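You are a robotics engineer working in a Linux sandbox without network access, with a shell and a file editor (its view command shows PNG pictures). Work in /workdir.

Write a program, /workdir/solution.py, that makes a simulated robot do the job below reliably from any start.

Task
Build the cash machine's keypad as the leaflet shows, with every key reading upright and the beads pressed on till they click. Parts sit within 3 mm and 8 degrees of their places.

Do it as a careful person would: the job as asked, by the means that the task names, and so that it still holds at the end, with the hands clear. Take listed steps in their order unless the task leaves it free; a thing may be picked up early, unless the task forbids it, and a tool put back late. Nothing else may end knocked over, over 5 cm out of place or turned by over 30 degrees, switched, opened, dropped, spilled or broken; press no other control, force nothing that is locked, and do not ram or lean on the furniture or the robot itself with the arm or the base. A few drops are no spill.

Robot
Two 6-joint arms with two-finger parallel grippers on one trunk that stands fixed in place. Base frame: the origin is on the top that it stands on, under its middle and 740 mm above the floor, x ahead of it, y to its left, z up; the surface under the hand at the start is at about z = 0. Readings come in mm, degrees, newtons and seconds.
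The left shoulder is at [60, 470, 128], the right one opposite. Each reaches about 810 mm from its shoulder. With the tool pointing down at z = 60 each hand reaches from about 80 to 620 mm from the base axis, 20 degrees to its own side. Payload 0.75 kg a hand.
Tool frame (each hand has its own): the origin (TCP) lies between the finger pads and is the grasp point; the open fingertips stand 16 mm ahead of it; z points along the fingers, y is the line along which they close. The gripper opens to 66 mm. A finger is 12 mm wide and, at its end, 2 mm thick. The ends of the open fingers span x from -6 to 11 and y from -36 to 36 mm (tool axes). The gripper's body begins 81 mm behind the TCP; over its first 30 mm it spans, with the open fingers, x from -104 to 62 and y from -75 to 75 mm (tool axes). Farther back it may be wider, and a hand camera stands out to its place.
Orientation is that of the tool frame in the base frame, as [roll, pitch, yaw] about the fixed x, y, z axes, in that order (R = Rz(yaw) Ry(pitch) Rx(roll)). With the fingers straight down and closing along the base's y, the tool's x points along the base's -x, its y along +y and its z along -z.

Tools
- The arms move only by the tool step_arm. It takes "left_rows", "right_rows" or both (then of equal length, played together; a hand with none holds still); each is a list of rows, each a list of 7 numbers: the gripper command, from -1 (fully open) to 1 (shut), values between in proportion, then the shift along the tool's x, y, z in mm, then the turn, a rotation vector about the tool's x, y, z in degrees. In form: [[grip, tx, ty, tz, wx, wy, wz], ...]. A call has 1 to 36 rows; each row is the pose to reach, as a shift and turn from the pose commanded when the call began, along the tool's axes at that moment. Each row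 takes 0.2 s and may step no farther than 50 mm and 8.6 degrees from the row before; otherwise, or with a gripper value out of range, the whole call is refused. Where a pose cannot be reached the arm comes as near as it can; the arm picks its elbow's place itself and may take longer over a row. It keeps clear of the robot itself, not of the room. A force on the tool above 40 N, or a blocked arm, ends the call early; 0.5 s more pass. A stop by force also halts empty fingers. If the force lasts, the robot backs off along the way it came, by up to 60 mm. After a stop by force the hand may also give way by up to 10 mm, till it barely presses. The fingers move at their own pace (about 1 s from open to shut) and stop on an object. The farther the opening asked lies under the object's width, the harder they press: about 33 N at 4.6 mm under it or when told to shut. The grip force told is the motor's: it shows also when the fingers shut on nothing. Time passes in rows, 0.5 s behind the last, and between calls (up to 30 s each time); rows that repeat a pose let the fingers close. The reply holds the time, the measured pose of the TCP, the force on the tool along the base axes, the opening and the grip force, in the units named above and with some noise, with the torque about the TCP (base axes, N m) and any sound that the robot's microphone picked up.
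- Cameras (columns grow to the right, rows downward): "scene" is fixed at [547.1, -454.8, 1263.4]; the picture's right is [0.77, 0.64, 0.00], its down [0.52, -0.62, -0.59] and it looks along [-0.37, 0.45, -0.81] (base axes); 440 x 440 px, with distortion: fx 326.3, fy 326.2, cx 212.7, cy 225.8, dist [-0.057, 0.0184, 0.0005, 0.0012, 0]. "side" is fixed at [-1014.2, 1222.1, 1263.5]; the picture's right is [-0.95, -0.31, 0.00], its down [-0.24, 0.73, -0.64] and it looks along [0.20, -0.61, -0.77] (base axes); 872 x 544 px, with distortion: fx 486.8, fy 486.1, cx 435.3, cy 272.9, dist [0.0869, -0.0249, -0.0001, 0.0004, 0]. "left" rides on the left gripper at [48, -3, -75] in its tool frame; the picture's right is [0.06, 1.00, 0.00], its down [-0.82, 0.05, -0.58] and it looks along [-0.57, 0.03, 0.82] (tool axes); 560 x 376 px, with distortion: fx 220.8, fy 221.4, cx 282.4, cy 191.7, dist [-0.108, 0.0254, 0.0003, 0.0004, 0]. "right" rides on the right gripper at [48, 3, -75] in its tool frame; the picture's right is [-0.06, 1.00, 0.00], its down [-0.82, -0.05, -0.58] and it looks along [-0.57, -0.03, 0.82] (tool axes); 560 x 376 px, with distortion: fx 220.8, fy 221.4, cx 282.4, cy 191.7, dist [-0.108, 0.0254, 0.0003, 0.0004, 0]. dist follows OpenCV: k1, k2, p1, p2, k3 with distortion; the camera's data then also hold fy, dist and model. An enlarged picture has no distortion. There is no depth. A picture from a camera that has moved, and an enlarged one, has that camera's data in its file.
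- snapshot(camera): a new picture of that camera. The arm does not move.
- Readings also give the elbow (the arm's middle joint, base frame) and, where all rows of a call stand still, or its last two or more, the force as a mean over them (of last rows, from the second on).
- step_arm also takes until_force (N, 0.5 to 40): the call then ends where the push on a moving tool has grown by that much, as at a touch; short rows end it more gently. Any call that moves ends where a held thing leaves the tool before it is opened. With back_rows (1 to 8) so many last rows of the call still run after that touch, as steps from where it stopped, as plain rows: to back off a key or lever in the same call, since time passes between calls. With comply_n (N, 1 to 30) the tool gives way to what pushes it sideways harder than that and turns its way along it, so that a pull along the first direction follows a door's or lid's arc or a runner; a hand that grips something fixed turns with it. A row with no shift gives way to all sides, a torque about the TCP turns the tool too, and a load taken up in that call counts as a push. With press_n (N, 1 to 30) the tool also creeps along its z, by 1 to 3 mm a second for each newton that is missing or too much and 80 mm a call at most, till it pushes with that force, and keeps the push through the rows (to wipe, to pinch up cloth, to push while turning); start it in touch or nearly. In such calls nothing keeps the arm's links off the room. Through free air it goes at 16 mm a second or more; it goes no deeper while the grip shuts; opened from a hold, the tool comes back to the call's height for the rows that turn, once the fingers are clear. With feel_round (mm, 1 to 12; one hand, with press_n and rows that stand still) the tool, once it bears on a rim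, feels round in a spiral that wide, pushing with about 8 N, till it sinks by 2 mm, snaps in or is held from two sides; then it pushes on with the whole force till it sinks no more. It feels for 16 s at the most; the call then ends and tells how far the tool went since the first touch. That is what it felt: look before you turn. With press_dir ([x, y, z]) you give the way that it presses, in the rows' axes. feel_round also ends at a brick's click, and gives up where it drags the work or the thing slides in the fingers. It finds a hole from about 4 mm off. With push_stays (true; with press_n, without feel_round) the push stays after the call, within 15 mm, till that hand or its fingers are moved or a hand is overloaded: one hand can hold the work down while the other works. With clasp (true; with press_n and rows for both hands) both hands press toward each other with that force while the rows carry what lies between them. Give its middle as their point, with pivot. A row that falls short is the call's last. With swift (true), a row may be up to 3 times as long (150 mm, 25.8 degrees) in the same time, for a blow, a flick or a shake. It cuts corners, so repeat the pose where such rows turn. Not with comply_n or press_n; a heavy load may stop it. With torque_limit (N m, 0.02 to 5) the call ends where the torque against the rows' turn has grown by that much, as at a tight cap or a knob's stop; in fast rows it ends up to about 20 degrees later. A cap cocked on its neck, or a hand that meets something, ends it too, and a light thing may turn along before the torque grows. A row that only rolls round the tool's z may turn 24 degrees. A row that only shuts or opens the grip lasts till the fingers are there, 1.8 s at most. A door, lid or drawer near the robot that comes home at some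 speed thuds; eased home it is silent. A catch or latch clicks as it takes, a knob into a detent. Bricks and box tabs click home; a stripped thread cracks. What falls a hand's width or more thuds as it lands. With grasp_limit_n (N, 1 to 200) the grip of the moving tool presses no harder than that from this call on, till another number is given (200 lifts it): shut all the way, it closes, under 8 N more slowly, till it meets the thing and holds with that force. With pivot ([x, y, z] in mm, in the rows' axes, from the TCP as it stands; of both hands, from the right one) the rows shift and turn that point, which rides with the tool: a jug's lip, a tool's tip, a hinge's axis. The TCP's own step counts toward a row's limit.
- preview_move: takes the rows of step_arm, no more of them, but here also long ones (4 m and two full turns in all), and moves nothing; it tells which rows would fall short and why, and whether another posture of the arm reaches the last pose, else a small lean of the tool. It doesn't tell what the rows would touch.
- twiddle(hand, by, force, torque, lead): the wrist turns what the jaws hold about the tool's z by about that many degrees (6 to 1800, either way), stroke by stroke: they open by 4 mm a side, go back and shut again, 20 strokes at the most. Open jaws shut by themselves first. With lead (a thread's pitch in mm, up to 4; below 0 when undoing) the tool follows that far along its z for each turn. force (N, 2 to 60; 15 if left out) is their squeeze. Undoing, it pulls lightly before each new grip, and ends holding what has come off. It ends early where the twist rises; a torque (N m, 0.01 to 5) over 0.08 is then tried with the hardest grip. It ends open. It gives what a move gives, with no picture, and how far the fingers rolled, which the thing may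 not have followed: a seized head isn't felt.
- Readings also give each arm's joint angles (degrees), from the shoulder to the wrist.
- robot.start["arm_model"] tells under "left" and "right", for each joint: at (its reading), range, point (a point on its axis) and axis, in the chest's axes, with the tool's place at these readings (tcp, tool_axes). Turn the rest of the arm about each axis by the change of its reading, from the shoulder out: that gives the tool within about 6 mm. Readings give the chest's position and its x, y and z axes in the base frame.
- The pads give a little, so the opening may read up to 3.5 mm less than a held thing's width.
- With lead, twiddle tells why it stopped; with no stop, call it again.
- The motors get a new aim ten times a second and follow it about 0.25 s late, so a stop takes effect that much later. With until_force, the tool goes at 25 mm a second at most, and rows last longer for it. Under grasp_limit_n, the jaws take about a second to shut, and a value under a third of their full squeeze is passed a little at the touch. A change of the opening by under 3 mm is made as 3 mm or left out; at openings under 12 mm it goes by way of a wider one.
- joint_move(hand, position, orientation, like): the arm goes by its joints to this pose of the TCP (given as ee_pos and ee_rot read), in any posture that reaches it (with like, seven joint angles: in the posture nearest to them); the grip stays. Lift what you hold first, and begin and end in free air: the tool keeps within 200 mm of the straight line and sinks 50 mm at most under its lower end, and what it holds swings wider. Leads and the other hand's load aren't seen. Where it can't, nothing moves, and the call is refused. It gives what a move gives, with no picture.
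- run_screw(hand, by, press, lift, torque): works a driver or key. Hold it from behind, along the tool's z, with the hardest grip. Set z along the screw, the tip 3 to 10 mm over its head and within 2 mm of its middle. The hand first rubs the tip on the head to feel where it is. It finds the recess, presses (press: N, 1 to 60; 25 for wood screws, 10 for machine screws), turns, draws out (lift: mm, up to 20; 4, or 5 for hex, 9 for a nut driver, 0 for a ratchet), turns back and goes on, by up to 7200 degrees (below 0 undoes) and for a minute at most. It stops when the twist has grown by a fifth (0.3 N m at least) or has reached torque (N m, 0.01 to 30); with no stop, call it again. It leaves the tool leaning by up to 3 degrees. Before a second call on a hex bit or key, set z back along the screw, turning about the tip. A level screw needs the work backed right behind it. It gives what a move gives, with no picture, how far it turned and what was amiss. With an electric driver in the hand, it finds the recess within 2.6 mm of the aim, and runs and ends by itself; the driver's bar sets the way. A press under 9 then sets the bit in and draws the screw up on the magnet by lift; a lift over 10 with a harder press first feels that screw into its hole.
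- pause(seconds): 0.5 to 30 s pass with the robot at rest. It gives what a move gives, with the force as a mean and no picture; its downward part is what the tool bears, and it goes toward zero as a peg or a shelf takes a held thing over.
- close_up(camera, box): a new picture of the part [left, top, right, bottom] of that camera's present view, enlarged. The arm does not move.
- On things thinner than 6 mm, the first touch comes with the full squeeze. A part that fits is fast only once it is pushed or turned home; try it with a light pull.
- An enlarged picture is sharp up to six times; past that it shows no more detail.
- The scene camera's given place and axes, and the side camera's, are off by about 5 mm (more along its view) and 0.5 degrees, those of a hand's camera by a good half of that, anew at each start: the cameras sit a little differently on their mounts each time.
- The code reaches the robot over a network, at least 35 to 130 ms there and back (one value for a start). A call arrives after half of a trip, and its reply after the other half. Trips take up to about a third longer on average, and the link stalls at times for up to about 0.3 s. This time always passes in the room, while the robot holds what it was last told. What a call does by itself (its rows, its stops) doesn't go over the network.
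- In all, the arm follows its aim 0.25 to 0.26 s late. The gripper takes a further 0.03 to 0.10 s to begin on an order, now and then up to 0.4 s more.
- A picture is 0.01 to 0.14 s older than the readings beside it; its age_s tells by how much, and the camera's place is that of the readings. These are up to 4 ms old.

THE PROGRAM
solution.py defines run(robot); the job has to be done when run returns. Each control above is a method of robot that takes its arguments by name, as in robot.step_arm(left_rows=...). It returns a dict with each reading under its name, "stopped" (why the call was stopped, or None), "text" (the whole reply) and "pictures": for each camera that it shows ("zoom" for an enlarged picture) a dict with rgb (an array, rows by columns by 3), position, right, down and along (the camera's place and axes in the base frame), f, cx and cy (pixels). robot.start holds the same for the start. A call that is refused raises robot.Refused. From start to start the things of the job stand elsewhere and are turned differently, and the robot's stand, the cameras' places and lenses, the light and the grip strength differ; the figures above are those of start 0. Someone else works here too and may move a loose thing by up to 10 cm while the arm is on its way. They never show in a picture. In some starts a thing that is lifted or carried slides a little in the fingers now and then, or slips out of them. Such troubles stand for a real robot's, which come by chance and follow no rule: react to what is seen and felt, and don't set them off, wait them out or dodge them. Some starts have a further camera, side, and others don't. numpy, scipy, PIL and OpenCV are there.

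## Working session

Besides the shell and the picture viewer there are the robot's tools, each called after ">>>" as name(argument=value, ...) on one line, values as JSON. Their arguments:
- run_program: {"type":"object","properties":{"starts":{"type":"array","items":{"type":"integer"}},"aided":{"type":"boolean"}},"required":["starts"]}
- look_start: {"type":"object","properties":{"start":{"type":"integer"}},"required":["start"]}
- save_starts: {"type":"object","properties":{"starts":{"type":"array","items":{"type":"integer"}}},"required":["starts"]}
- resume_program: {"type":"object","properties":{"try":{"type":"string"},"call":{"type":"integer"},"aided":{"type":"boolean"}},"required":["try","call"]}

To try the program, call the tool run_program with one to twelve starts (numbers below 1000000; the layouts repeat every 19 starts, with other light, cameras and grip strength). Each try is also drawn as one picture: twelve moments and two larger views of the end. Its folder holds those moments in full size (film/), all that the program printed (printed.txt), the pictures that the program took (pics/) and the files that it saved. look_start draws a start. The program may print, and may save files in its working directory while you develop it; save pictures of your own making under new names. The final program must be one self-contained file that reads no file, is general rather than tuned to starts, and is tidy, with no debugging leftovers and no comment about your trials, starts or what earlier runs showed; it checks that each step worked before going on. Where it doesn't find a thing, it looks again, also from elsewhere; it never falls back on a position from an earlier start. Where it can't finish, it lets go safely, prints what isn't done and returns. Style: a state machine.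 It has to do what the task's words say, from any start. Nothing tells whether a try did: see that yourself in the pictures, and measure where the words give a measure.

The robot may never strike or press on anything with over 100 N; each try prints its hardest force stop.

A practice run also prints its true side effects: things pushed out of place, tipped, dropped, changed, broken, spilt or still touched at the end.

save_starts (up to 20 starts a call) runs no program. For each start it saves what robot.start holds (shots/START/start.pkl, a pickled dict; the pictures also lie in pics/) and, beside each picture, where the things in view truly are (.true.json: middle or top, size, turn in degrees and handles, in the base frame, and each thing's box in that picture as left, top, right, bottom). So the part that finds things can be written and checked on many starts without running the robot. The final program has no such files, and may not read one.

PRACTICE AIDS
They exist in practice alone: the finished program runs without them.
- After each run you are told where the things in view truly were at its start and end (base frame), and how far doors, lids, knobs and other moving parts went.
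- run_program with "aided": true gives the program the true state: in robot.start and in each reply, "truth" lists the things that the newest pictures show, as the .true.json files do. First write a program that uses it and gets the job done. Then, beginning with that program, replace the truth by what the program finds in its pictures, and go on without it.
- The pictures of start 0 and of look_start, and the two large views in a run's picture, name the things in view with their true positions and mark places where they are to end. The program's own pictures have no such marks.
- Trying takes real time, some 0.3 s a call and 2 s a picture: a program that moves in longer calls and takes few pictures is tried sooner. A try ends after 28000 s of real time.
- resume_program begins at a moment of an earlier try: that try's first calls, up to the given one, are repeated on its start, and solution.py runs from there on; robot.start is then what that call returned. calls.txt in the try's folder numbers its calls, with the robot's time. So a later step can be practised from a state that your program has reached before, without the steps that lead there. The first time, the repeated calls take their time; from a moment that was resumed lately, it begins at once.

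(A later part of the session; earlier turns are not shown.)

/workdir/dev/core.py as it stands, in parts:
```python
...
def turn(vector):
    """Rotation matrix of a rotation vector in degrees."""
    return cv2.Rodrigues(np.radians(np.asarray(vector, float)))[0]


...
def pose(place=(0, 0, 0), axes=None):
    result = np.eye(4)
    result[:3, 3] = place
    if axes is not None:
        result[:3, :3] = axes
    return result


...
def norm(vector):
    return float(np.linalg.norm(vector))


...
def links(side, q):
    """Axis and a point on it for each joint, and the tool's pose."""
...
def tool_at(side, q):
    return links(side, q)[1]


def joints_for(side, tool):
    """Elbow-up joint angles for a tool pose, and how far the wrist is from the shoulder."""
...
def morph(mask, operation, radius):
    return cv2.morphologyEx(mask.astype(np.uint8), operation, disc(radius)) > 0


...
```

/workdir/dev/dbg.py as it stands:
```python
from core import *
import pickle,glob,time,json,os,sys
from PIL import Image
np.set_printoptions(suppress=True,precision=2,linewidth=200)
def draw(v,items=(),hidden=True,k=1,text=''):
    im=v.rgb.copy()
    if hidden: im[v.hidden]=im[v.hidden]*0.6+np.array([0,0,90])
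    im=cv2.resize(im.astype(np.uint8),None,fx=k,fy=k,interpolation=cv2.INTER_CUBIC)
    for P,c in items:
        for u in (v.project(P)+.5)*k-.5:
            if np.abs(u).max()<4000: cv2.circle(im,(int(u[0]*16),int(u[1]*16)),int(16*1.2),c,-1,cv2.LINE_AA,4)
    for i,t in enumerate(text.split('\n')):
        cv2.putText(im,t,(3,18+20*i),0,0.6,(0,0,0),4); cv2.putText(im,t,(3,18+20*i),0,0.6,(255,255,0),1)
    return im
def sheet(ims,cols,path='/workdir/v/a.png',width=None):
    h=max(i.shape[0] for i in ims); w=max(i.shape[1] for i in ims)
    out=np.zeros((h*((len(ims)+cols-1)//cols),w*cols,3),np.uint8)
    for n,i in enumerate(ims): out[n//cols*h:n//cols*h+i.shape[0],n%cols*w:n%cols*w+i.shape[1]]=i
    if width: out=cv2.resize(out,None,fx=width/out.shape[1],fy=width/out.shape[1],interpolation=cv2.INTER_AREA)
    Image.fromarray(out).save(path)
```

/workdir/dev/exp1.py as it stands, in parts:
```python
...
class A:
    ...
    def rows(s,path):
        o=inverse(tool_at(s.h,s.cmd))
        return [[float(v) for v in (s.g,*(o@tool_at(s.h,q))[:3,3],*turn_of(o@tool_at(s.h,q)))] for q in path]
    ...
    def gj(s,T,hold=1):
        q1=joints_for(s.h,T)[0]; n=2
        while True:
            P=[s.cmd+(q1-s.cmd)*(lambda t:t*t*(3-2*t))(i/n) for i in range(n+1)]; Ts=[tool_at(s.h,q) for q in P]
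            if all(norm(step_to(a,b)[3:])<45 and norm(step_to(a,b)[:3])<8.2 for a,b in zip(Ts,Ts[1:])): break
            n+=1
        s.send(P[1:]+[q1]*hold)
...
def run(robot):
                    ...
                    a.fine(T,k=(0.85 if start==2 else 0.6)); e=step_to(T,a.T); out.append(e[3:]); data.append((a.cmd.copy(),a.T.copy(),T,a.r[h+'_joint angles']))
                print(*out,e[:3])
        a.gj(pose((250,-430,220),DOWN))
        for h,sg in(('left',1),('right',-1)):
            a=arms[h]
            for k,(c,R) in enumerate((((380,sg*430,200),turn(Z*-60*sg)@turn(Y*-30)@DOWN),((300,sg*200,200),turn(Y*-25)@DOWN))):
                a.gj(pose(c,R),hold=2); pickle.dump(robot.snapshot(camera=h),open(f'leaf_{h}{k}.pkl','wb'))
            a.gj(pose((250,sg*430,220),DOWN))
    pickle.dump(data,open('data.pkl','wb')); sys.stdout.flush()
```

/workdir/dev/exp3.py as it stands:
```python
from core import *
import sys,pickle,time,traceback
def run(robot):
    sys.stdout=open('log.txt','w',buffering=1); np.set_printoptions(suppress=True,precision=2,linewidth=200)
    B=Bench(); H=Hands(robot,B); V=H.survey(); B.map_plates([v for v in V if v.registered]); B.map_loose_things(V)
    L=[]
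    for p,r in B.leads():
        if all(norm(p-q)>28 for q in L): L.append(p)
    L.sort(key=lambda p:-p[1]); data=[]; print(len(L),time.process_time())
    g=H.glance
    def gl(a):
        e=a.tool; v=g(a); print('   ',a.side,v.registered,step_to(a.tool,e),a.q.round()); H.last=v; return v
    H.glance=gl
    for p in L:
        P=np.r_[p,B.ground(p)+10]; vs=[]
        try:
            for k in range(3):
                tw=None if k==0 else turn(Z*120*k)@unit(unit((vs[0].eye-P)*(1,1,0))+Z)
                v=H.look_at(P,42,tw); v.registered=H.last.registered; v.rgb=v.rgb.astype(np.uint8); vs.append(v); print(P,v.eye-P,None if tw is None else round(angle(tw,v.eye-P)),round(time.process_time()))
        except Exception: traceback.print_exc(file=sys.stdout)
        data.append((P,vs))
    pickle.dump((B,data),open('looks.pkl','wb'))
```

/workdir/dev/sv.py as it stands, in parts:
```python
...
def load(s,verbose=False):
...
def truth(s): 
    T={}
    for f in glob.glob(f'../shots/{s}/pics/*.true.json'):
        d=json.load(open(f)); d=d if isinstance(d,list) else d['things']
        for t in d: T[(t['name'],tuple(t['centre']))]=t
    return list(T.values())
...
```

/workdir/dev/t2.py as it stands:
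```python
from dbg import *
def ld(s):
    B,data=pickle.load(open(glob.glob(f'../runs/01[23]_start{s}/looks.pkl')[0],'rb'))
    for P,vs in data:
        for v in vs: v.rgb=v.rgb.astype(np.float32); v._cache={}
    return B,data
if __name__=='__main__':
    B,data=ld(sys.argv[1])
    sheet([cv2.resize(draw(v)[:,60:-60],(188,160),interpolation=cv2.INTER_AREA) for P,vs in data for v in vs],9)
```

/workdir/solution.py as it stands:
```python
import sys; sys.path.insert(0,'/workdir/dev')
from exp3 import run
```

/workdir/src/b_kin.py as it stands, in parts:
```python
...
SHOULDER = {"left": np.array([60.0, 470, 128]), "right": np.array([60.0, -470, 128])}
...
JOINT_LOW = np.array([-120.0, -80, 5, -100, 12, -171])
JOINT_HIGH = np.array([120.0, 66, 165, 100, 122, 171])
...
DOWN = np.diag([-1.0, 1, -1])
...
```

>>> run_program(starts=[20,22,24,27,29,32,33], aided=true)

```text
start 20: the program ran to its end; ended at 443 s after 284 calls; force stops 0; side effects: none; picture: runs/013_start20/film.png
truly, at the start (base frame, mm): push switch middle [357.0, 93.0, 16.0], turned -67.0 degrees; spring stick middle [487.0, 47.0, 16.0], turned -4.0 degrees; key frame middle [400.0, -365.0, 23.0], turned -90.0 degrees; number one key middle [218.0, 310.0, 11.0], turned 123.0 degrees; number two key middle [93.0, -155.0, 11.0], turned 162.0 degrees; number three key middle [281.0, 46.0, 19.0], turned 78.0 degrees; number four key middle [367.0, 255.0, 19.0], turned 55.0 degrees; number five key middle [270.0, -385.0, 19.0], turned -87.0 degrees; number six key middle [490.0, 203.0, 19.0], turned 95.0 degrees; number seven key middle [219.0, -225.0, 19.0], turned 2.0 degrees; number eight key middle [482.0, 245.0, 19.0], turned -81.0 degrees; number nine key middle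 [372.0, 23.0, 19.0], turned 52.0 degrees; cancel key middle [483.0, 154.0, 19.0], turned 96.0 degrees; confirm key middle [247.0, -455.0, 19.0], turned -45.0 degrees; red bead middle [504.0, -189.0, 8.0], turned -104.0 degrees; red bead middle [446.0, -55.0, 16.0], turned -77.0 degrees
truly, at the end (base frame, mm): push switch middle [357.0, 93.0, 16.0], turned -67.0 degrees; spring stick middle [487.0, 47.0, 16.0], turned -4.0 degrees; key frame middle [400.0, -365.0, 23.0], turned -90.0 degrees; number one key middle [218.0, 310.0, 11.0], turned 123.0 degrees; number two key middle [93.0, -155.0, 11.0], turned 162.0 degrees; number three key middle [281.0, 46.0, 19.0], turned 78.0 degrees; number four key middle [367.0, 255.0, 19.0], turned 55.0 degrees; number five key middle [270.0, -385.0, 19.0], turned -87.0 degrees; number six key middle [490.0, 203.0, 19.0], turned 95.0 degrees; number seven key middle [219.0, -225.0, 19.0], turned 2.0 degrees; number eight key middle [482.0, 245.0, 19.0], turned -81.0 degrees; number nine key middle [372.0, 23.0, 19.0], turned 52.0 degrees; cancel key middle [483.0, 154.0, 19.0], turned 96.0 degrees; confirm key middle [247.0, -455.0, 19.0], turned -45.0 degrees; red bead middle [446.0, -55.0, 16.0], turned -77.0 degrees; red bead middle [446.0, 113.0, 16.0], turned -119.0 degrees

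start 22: the program ran to its end; ended at 397 s after 253 calls; force stops 0; side effects: none; picture: runs/013_start22/film.png
truly, at the start (base frame, mm): push switch middle [458.0, -4.0, 16.0], turned -109.0 degrees; spring stick middle [407.0, 115.0, 16.0], turned -90.0 degrees; key frame middle [400.0, -365.0, 23.0], turned -90.0 degrees; number one key middle [518.0, 147.0, 13.0], turned 160.0 degrees; number two key middle [137.0, -241.0, 11.0], turned -2.0 degrees; number three key middle [220.0, 55.0, 19.0], turned -172.0 degrees; number four key middle [438.0, 179.0, 19.0], turned -139.0 degrees; number five key middle [270.0, -385.0, 19.0], turned -87.0 degrees; number six key middle [269.0, 164.0, 19.0], turned 20.0 degrees; number seven key middle [139.0, -182.0, 11.0], turned 50.0 degrees; number eight key middle [346.0, 184.0, 19.0], turned 133.0 degrees; number nine key middle [373.0, 70.0, 19.0], turned 84.0 degrees; cancel key middle [211.0, -52.0, 18.0], turned 87.0 degrees; confirm key middle [233.0, -433.0, 19.0], turned 77.0 degrees; red bead middle [514.0, -114.0, 8.0], turned -96.0 degrees; red bead middle [444.0, -128.0, 16.0], turned -139.0 degrees
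truly, at the end (base frame, mm): push switch middle [458.0, -4.0, 16.0], turned -109.0 degrees; spring stick middle [407.0, 115.0, 16.0], turned -90.0 degrees; key frame middle [400.0, -365.0, 23.0], turned -90.0 degrees; number one key middle [518.0, 147.0, 13.0], turned 160.0 degrees; number two key middle [137.0, -241.0, 11.0], turned -2.0 degrees; number three key middle [220.0, 55.0, 19.0], turned -172.0 degrees; number four key middle [438.0, 179.0, 19.0], turned -139.0 degrees; number five key middle [270.0, -385.0, 19.0], turned -87.0 degrees; number six key middle [269.0, 164.0, 19.0], turned 20.0 degrees; number seven key middle [139.0, -182.0, 11.0], turned 50.0 degrees; number eight key middle [346.0, 184.0, 19.0], turned 133.0 degrees; number nine key middle [373.0, 70.0, 19.0], turned 84.0 degrees; cancel key middle [211.0, -52.0, 18.0], turned 87.0 degrees; confirm key middle [233.0, -433.0, 19.0], turned 77.0 degrees; red bead middle [514.0, -114.0, 8.0], turned -96.0 degrees; red bead middle [444.0, -128.0, 16.0], turned -139.0 degrees

start 24: the program ran to its end; ended at 397 s after 244 calls; force stops 0; side effects: none; picture: runs/013_start24/film.png
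truly, at the start (base frame, mm): push switch middle [384.0, -131.0, 16.0], turned -120.0 degrees; spring stick middle [450.0, 130.0, 15.0], turned -56.0 degrees; key frame middle [350.0, -315.0, 23.0], turned -90.0 degrees; number one key middle [400.0, 285.0, 19.0], turned -136.0 degrees; number two key middle [78.0, -99.0, 11.0], turned -121.0 degrees; number three key middle [283.0, 167.0, 19.0], turned -7.0 degrees; number four key middle [153.0, 127.0, 15.0], turned 25.0 degrees; number five key middle [151.0, -300.0, 14.0], turned 10.0 degrees; number six key middle [237.0, 343.0, 15.0], turned -162.0 degrees; number seven key middle [210.0, -275.0, 19.0], turned -82.0 degrees; number eight key middle [156.0, 0.0, 15.0], turned -82.0 degrees; number nine key middle [300.0, 85.0, 19.0], turned 158.0 degrees; cancel key middle [243.0, 109.0, 19.0], turned -74.0 degrees; confirm key middle [188.0, -395.0, 19.0], turned 144.0 degrees; red bead middle [391.0, -184.0, 16.0], turned -122.0 degrees; red bead middle [457.0, -88.0, 8.0], turned -110.0 degrees
truly, at the end (base frame, mm): push switch middle [384.0, -131.0, 16.0], turned -120.0 degrees; spring stick middle [450.0, 130.0, 15.0], turned -56.0 degrees; key frame middle [350.0, -315.0, 23.0], turned -90.0 degrees; number one key middle [400.0, 285.0, 19.0], turned -136.0 degrees; number two key middle [78.0, -99.0, 11.0], turned -121.0 degrees; number three key middle [283.0, 167.0, 19.0], turned -7.0 degrees; number four key middle [153.0, 127.0, 15.0], turned 25.0 degrees; number five key middle [151.0, -300.0, 14.0], turned 10.0 degrees; number six key middle [237.0, 343.0, 15.0], turned -162.0 degrees; number seven key middle [210.0, -275.0, 19.0], turned -82.0 degrees; number eight key middle [156.0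, 0.0, 15.0], turned -82.0 degrees; number nine key middle [300.0, 85.0, 19.0], turned 158.0 degrees; cancel key middle [221.0, 183.0, 19.0], turned -44.0 degrees; confirm key middle [188.0, -395.0, 19.0], turned 144.0 degrees; red bead middle [391.0, -184.0, 16.0], turned -122.0 degrees; red bead middle [457.0, -88.0, 8.0], turned -110.0 degrees

start 27: the simulator could not run this start; take another

start 29: the program ran to its end; ended at 399 s after 248 calls; force stops 0; side effects: none; picture: runs/013_start29/film.png
truly, at the start (base frame, mm): push switch middle [513.0, 101.0, 10.0], turned -106.0 degrees; spring stick middle [442.0, 194.0, 16.0], turned -96.0 degrees; key frame middle [400.0, -215.0, 23.0], turned -90.0 degrees; number one key middle [367.0, 425.0, 19.0], turned 176.0 degrees; number two key middle [282.0, -128.0, 19.0], turned 68.0 degrees; number three key middle [273.0, 183.0, 19.0], turned 38.0 degrees; number four key middle [306.0, 293.0, 19.0], turned 25.0 degrees; number five key middle [202.0, -221.0, 14.0], turned -95.0 degrees; number six key middle [312.0, 379.0, 19.0], turned 99.0 degrees; number seven key middle [150.0, -1.0, 11.0], turned -28.0 degrees; number eight key middle [221.0, 319.0, 19.0], turned -53.0 degrees; number nine key middle [520.0, 28.0, 13.0], turned -8.0 degrees; cancel key middle [254.0, 405.0, 19.0], turned 147.0 degrees; confirm key middle [248.0, -317.0, 19.0], turned -128.0 degrees; red bead middle [433.0, -81.0, 16.0], turned 135.0 degrees; red bead middle [504.0, -134.0, 8.0], turned -3.0 degrees
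truly, at the end (base frame, mm): push switch middle [513.0, 101.0, 10.0], turned -106.0 degrees; spring stick middle [442.0, 194.0, 16.0], turned -96.0 degrees; key frame middle [400.0, -215.0, 23.0], turned -90.0 degrees; number one key middle [367.0, 425.0, 19.0], turned 176.0 degrees; number two key middle [282.0, -128.0, 19.0], turned 68.0 degrees; number three key middle [273.0, 183.0, 19.0], turned 38.0 degrees; number four key middle [306.0, 293.0, 19.0], turned 25.0 degrees; number five key middle [202.0, -221.0, 14.0], turned -95.0 degrees; number six key middle [312.0, 379.0, 19.0], turned 99.0 degrees; number seven key middle [150.0, -1.0, 11.0], turned -28.0 degrees; number eight key middle [221.0, 319.0, 19.0], turned -53.0 degrees; number nine key middle [520.0, 28.0, 13.0], turned -8.0 degrees; cancel key middle [254.0, 405.0, 19.0], turned 147.0 degrees; confirm key middle [248.0, -317.0, 19.0], turned -128.0 degrees; red bead middle [433.0, -81.0, 16.0], turned 135.0 degrees; red bead middle [504.0, -134.0, 8.0], turned -3.0 degrees

start 32: the simulator could not run this start; take another

start 33: the simulator could not run this start; take another
```

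```bash
cd /workdir; grep -c True runs/013*/log.txt | xargs; grep -c False runs/013*/log.txt | xargs; grep -h -B1 -A0 'Trouble:\|Error\|Interrupted' runs/013*/log.txt | cut -c1-300| head -20
```

```text
runs/013_start20/log.txt:57 runs/013_start22/log.txt:54 runs/013_start24/log.txt:52 runs/013_start29/log.txt:51
runs/013_start20/log.txt:9 runs/013_start22/log.txt:3 runs/013_start24/log.txt:3 runs/013_start29/log.txt:3
  File "/workdir/dev/core.py", line 540, in follow
    raise Interrupted(self.text)
core.Interrupted: time: 443.0
--
  File "/workdir/dev/core.py", line 540, in follow
    raise Interrupted(self.text)
core.Interrupted: time: 395.7
--
  File "/workdir/dev/core.py", line 540, in follow
    raise Interrupted(self.text)
core.Interrupted: time: 396.6
```

```bash
cd /workdir; grep -h -B16 -A22 'core.Interrupted' runs/013_start22/log.txt | grep -v '^left_\|File\|\^\^' | cut -c1-400; grep -h -A25 'core.Interrupted' runs/013_start2[04]/log.txt | grep -i 'reach\|stopp' | cut -c1-400
```

```text
right hand out of reach, approached as far as the arm can: row 4 (row 4: the arm would meet the robot's body; short by 12.0 mm and 2.0 degrees)
right hand out of reach, approached as far as the arm can: row 9 (row 9: the arm would meet the robot's body; short by 4.0 mm and 4.0 degrees)
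right hand out of reach, approached as far as the arm can: row 1 (row 1: the arm would meet the robot's body; short by 6.0 mm and 3.0 degrees)
```

>>> save_starts(starts=[23,26,28,30,31,36,42,45,47,49,50,55])

```text
start 23: the simulator could not run this start; take another
start 26: the simulator could not run this start; take another
start 28: the simulator could not run this start; take another
start 30: the simulator could not run this start; take another
shots/31: start.pkl, pics/000_scene.true.json, pics/000_right.true.json, pics/000_left.true.json, pics/000_side.true.json
shots/36: start.pkl, pics/000_scene.true.json, pics/000_right.true.json, pics/000_left.true.json, pics/000_side.true.json
start 42: the simulator could not run this start; take another
shots/45: start.pkl, pics/000_scene.true.json, pics/000_right.true.json, pics/000_left.true.json, pics/000_side.true.json
start 47: the simulator could not run this start; take another
shots/49: start.pkl, pics/000_scene.true.json, pics/000_right.true.json, pics/000_left.true.json, pics/000_side.true.json
shots/50: start.pkl, pics/000_scene.true.json, pics/000_right.true.json, pics/000_left.true.json, pics/000_side.true.json
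shots/55: start.pkl, pics/000_scene.true.json, pics/000_right.true.json, pics/000_left.true.json, pics/000_side.true.json
```

```bash
cd /workdir/dev; cat > t3.py <<'E'
from sv import *
ims=[]
for s in (31,36,45,49):
    print(s,'; '.join(f"{t['name'].replace('number ','').replace(' key','')} {[round(x) for x in t['centre']]} {round(t['tilt']) if t.get('tilt',0)>3 else ''}".replace(', ',',') for t in truth(s)))
    ims.append(cv2.resize(np.array(Image.open(f'../shots/{s}/pics/000_scene.png').convert('RGB'))[100:,100:],(480,480),interpolation=cv2.INTER_CUBIC))
sheet(ims,4)
E
python3 t3.py; for s in 20 22 24; do grep -B14 -m1 Traceback ../runs/013_start$s/log.txt | tail -3;  grep -h  'right_ee_pos\|right_ee_rot\|right_joint' ../runs/013_start$s/log.txt; done
```

```text
31 push switch [474,-188,16] ; spring stick [407,115,16] ; key frame [400,-365,23] ; one [502,167,16] 27; two [128,-173,11] ; three [271,251,19] ; four [351,154,19] ; five [193,-466,13] 90; six [441,276,19] ; seven [205,-332,15] 21; eight [277,58,19] ; nine [355,67,19] ; cancel [322,234,19] ; confirm [265,-336,19] ; red bead [484,67,16] ; red bead [451,57,16] 
36 push switch [403,-45,16] ; spring stick [357,215,16] ; key frame [350,-265,23] ; one [182,125,19] ; two [241,-155,19] ; three [158,199,16] 27; four [224,283,19] ; five [187,-312,19] ; six [204,359,19] ; seven [94,-88,11] ; eight [253,365,19] ; nine [322,146,19] ; cancel [158,311,17] 19; confirm [162,-250,18] 19; red bead [383,-87,16] ; red bead [467,67,8] 90
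45 push switch [484,-167,16] ; spring stick [498,70,16] ; key frame [400,-365,23] ; one [393,128,19] ; two [138,-289,11] ; three [205,167,15] 27; four [407,230,19] ; five [266,-446,19] ; six [456,185,19] ; seven [67,-132,11] ; eight [209,83,17] 29; nine [446,-233,19] ; cancel [238,286,17] 19; confirm [203,-478,16] 14; red bead [351,47,16] ; red bead [487,-100,16] 
49 push switch [388,-172,16] ; spring stick [359,148,16] ; key frame [350,-315,23] ; one [280,322,19] ; two [89,-213,11] ; three [420,252,19] ; four [190,296,19] ; five [220,-431,19] ; six [190,175,19] ; seven [239,-252,19] ; eight [311,201,19] ; nine [427,51,19] ; cancel [260,172,19] ; confirm [155,-348,16] 17; red bead [466,-95,8] 90; red bead [457,-133,8] 
    right True [ 0.04  0.03 -0.08 -0.2   0.18 -0.69] [-10. -46. 144.   5.  84. -14.]
[ 246. -490.   18.] [-112.      7.23  193.22] 15 22
Traceback (most recent call last):
right_ee_pos: [183.0, -535.0, 82.4]
right_ee_rot: [174.4, -15.9, -178.2]
right_joint angles: [-24.8, -22.7, 0.0, 143.7, -2.1, 75.8, -25.1]
    right False [-0.02  0.15  0.07 -0.78 -0.04  0.29] [  16.  -28.  143.    3.   82. -166.]
[ 192. -422.   18.] [ 53.4   -4.32 140.88] None 20
Traceback (most recent call last):
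right_ee_pos: [187.5, -403.8, 87.4]
right_ee_rot: [161.8, 0.2, -38.9]
right_joint angles: [34.4, -21.9, 0.0, 142.2, -5.1, 77.3, -104.8]
right_ee_pos: [187.8, -403.8, 87.5]
right_ee_rot: [161.8, 0.2, -38.9]
right_joint angles: [34.4, -21.9, 0.0, 142.2, -5.2, 77.3, -104.8]
```

View /workdir/v/a.png

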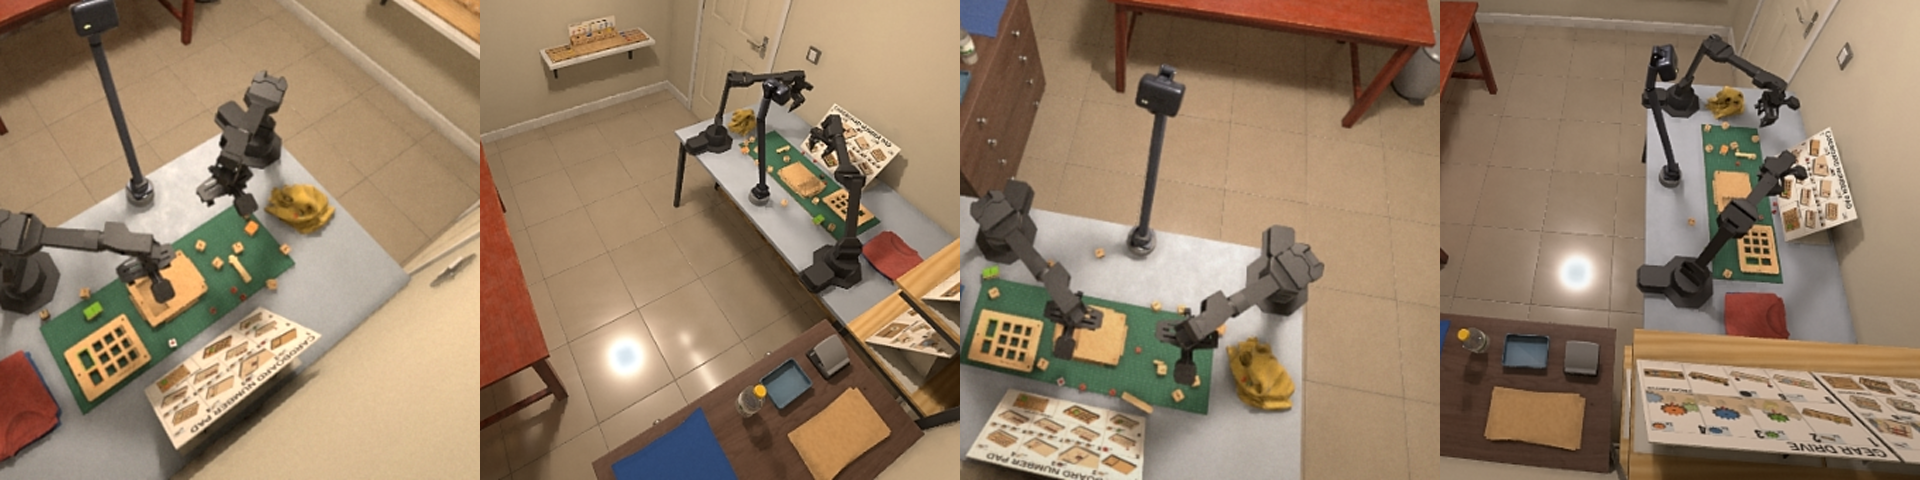

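```bash
cd /workdir/dev; cat > exp2.py <<'E'
from exp1 import *
def run(robot):
    sys.stdout=open('log.txt','w'); rng=np.random.default_rng(1)
    arms={h:A(robot,h) for h in('left','right')}
    for h,sg in(('left',1),('right',-1)): arms[h].gj(pose((300,sg*430,220),DOWN))
    data=[]; h='right'; a=arms[h]
    for k in range(1100):
        v=rng.normal(size=2)*20; v*=min(1,50/norm(v)); R=turn([*v,0])@turn(Z*rng.uniform(-180,180))@DOWN
        z=rng.choice([25,25,70,110,160]); az=np.radians(rng.uniform(-20,60)); d=np.array([np.cos(az),np.sin(az),0])
        Ts=[pose(SHOULDER[h]*(1,1,0)+d*r+Z*z,R) for r in np.arange(300,59,-8)]
        qs=[joints_for(h,T) for T in Ts]
        good=[(st<597 and (q>JOINT_LOW).all() and (q<JOINT_HIGH).all() and q[0]<74) for q,st in qs]
        n=(good+[False]).index(False)
        if n<8: continue
        qs=[q for q,_ in qs[:n]]
        path=[a.cmd+(qs[0]-a.cmd)*t for t in(.25,.5,.75)]+qs
        try: t=robot.preview_move(**{h+'_rows':a.rows(path)})['text']
        except robot.Refused as e: print('refused',e); continue
        data.append((h,path,t))
        if k<30: print(t)
    pickle.dump(data,open('data.pkl','wb')); sys.stdout.flush()
E
sed -i 's/exp3/exp2/' ../solution.py
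```

```text
(no output)
```

>>> run_program(starts=[2], aided=true)

```text
start 2: the program ran to its end; ended at 79 s after 998 calls; force stops 0; side effects: none; picture: runs/015_start2/film.png
truly, at the start (base frame, mm): push switch middle [429.0, 1.0, 16.0], turned 124.0 degrees; spring stick middle [342.0, 183.0, 16.0], turned -174.0 degrees; key frame middle [350.0, -315.0, 23.0], turned -90.0 degrees; number one key middle [287.0, 205.0, 19.0], turned 48.0 degrees; number two key middle [88.0, -91.0, 11.0], turned 79.0 degrees; number three key middle [275.0, 74.0, 19.0], turned 90.0 degrees; number four key middle [276.0, 356.0, 13.0], turned 159.0 degrees; number five key middle [144.0, -329.0, 13.0], turned -104.0 degrees; number six key middle [138.0, 233.0, 13.0], turned -87.0 degrees; number seven key middle [142.0, -220.0, 13.0], turned -106.0 degrees; number eight key middle [360.0, 377.0, 11.0], turned -18.0 degrees; number nine key middle [459.0, 148.0, 14.0], turned -98.0 degrees; cancel key middle [443.0, 273.0, 19.0], turned 52.0 degrees; confirm key middle [229.0, -424.0, 19.0], turned 71.0 degrees; red bead middle [454.0, -189.0, 8.0], turned -128.0 degrees; red bead middle [415.0, -141.0, 16.0], turned -44.0 degrees
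truly, at the end (base frame, mm): push switch middle [429.0, 1.0, 16.0], turned 124.0 degrees; spring stick middle [342.0, 183.0, 16.0], turned -174.0 degrees; key frame middle [350.0, -315.0, 23.0], turned -90.0 degrees; number one key middle [287.0, 205.0, 19.0], turned 48.0 degrees; number two key middle [88.0, -91.0, 11.0], turned 79.0 degrees; number three key middle [275.0, 74.0, 19.0], turned 90.0 degrees; number four key middle [276.0, 356.0, 13.0], turned 159.0 degrees; number five key middle [144.0, -329.0, 13.0], turned -104.0 degrees; number six key middle [138.0, 233.0, 13.0], turned -87.0 degrees; number seven key middle [142.0, -220.0, 13.0], turned -106.0 degrees; number eight key middle [360.0, 377.0, 11.0], turned -18.0 degrees; number nine key middle [459.0, 148.0, 14.0], turned -98.0 degrees; cancel key middle [443.0, 273.0, 19.0], turned 52.0 degrees; confirm key middle [229.0, -424.0, 19.0], turned 71.0 degrees; red bead middle [454.0, -189.0, 8.0], turned -128.0 degrees; red bead middle [415.0, -141.0, 16.0], turned -44.0 degrees
```

```bash
cd /workdir; head -8 runs/014_start2/log.txt | cut -c1-400
```

```text
head: cannot open 'runs/014_start2/log.txt' for reading: No such file or directory
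```

```bash
cd /workdir/dev; head -5 ../runs/015_start2/log.txt | cut -c1-500; cat > t3.py <<'E'
from dbg import *
import re
D=pickle.load(open('../runs/015_start2/data.pkl','rb')); S=[]; why={}
for h,path,t in D:
    m=re.findall(r'row (\d+): ([^;]*);',t)
    for r,w in m: why[w]=why.get(w,0)+1
    bad=min([int(r) for r,w in m]+[99])
    if bad<=4: continue
    for i,q in enumerate(path[3:bad],4): S.append((q,i==bad))
print(why,len(S),sum(b for _,b in S)); pickle.dump(S,open('/tmp/S.pkl','wb'))
Q=np.array([q for q,b in S if b]); T=np.array([tool_at('right',q) for q in Q])
print(np.percentile(np.linalg.norm(T[:,:2,3]-SHOULDER['right'][:2],axis=1),[0,5,25,50,75,95,100]),np.percentile(Q,[0,5,50,95,100],axis=0))
E
python3 t3.py
```

```text
every row is in reach
every row is in reach
every row is in reach
right hand would fall short: row 23, 24, 25, 26, 27, 28, 29, 30, 31, 32, 33, 34 (row 23: the arm would meet the robot's body; short by 4.0 mm and 0.0 degrees; no clear posture reaches the last pose from here)
right hand would fall short: row 20, 21, 22, 23, 24, 25, 26, 27, 28, 29, 30 (row 20: the arm would meet the robot's body; short by 8.0 mm and 0.0 degrees; no clear posture reaches the last pose from here)
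{"the arm would meet the robot's body": 771, 'joint 6 at its end (1 is at the shoulder)': 66, "the arm can't take that pose from this posture": 2} 20367 773
[ 60.  68. 108. 140. 164. 196. 260.] [[ -81.13  -77.92  133.25  -67.26   16.09 -170.03]
 [ -43.43  -62.62  141.28  -29.21   35.81 -146.87]
 [  14.4   -24.66  151.46    2.55   67.82    6.83]
 [  65.31   -1.08  161.23   34.38  104.92  146.69]
 [  73.44   13.78  164.81   84.5   115.82  170.86]]
```

```bash
cd /workdir/dev; cat > t3.py <<'E'
from dbg import *
from scipy.optimize import least_squares
S=pickle.load(open('/tmp/S.pkl','rb')); bad=np.array([b for _,b in S]); keep=bad|np.roll(bad,-1)|(np.random.rand(len(S))<.1)
Q=np.array([q for q,_ in S])[keep]; bad=bad[keep]
L=[links('right',q) for q in Q]; T=np.array([l[1] for l in L]); E=np.array([l[0][2][1] for l in L]); S0=SHOULDER['right']
def seg(P,A,B):
    d=B-A; t=np.clip(((P-A)*d).sum(-1)/(d*d).sum(-1),0,1); return np.linalg.norm(P-A-t[...,None]*d,axis=-1)
def parts(x):
    sp=x[4:].reshape(-1,4); P=np.einsum('nij,kj->nki',T[:,:3,:3],sp[:,:3])+T[:,None,:3,3]
    a=seg(P,S0*(1,1,0)+Z*x[0],S0*(1,1,0)+Z*x[1])-sp[:,3]
    b=seg(P,S0,E[:,None])-sp[:,3]-x[2]
    return np.concatenate([a,b],1)
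def res(x):
    m=parts(x).min(1); return np.r_[np.where(bad,np.maximum(m,0)+np.minimum(m+9,0),np.minimum(m,0)),(x-x0)*.05]
x0=np.r_[30,128,-25,0, 0,0,-10,85, -85,0,-110,100, 45,0,-80,95, 0,60,-90,95, 0,-60,-90,95, 0,0,-150,105.]
r=least_squares(res,x0,loss='cauchy',f_scale=4); x=r.x; print(x[:4],'\n',x[4:].reshape(-1,4)); p=parts(x); m=p.min(1)
print('bad',np.percentile(m[bad],[1,5,25,50,75,90,95,99,100]),np.bincount(p.argmin(1)[bad])); print('ok',np.percentile(m[~bad],[.1,1,5,25]))
for i in np.argsort(-m*bad)[:8]: print(m[i].round(),T[i,:3,3]-S0*(1,1,0),Q[i])
E
python3 t3.py
```

```text
[ 27.51  27.51 -70.54   0.  ] 
 [[  -0.03    7.9     2.47  124.46]
 [ -76.03    9.44 -141.54  151.96]
 [  -6.27   -0.79  -48.41  147.46]
 [  -1.03   35.05  -51.62  152.68]
 [   1.53  -32.71  -50.53  153.86]
 [   0.      0.   -150.    105.  ]]
bad [-20.18 -14.33  -6.63  -1.4    4.12  10.26  14.2   23.02  31.93] [111  13   5 235 287   0   4   8   1  44  65]
ok [-15.09  -9.49  -1.86  11.3 ]
32.0 [105.39 -23.62 160.  ] [-67.46 -26.65 143.32  27.33 105.69 -58.05]
27.0 [116.28  91.56  70.  ] [ 50.03  -2.6  135.57  -8.76  84.9  128.11]
25.0 [194.92 -20.53  25.  ] [-52.8   -1.27 156.42  55.96  59.68 -97.86]
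25.0 [103.58 -30.58 160.  ] [-66.76 -45.55 144.73  24.83  97.69 -92.69]
25.0 [141.06  44.77  70.  ] [ 30.22  -4.85 136.81  -9.38  83.14 134.62]
24.0 [195.31 -58.9   25.  ] [-58.87 -10.55 161.96  64.13  49.55 -70.3 ]
24.0 [108.62  88.33  70.  ] [ 54.38   4.59 133.67 -10.63  90.88 155.73]
23.0 [109.86  99.17  70.  ] [ 61.64   0.4  135.52 -14.39  86.93 142.94]
```

```bash
cd /workdir/dev; cp t2.py lk.py; cat > t3.py <<'E'
from lk import *
ims=[]; rng=np.random.default_rng(int(sys.argv[1]))
for s in (19,20,21,22,24,29):
    B,data=ld(s); vs=[v for P,l in data for v in l]
    for i in rng.permutation(len(vs))[:6]:
        v=vs[i]; c=v.colours; im=draw(v,hidden=False)
        for m,col in((c.black,(0,128,255)),(c.warm,(255,255,255)),(c.red,(255,0,255)),(c.lime,(0,0,0)),(c.orange,(0,255,255)),(c.yellow,(255,0,0))):
            m=morph(m,cv2.MORPH_OPEN,1); im[morph(m,cv2.MORPH_GRADIENT,1)]=col
        ims.append(cv2.resize(im[20:-20,100:-100],(270,252),interpolation=cv2.INTER_AREA))
sheet(ims,6)
E
python3 t3.py 0
```

```text
(no output)
```

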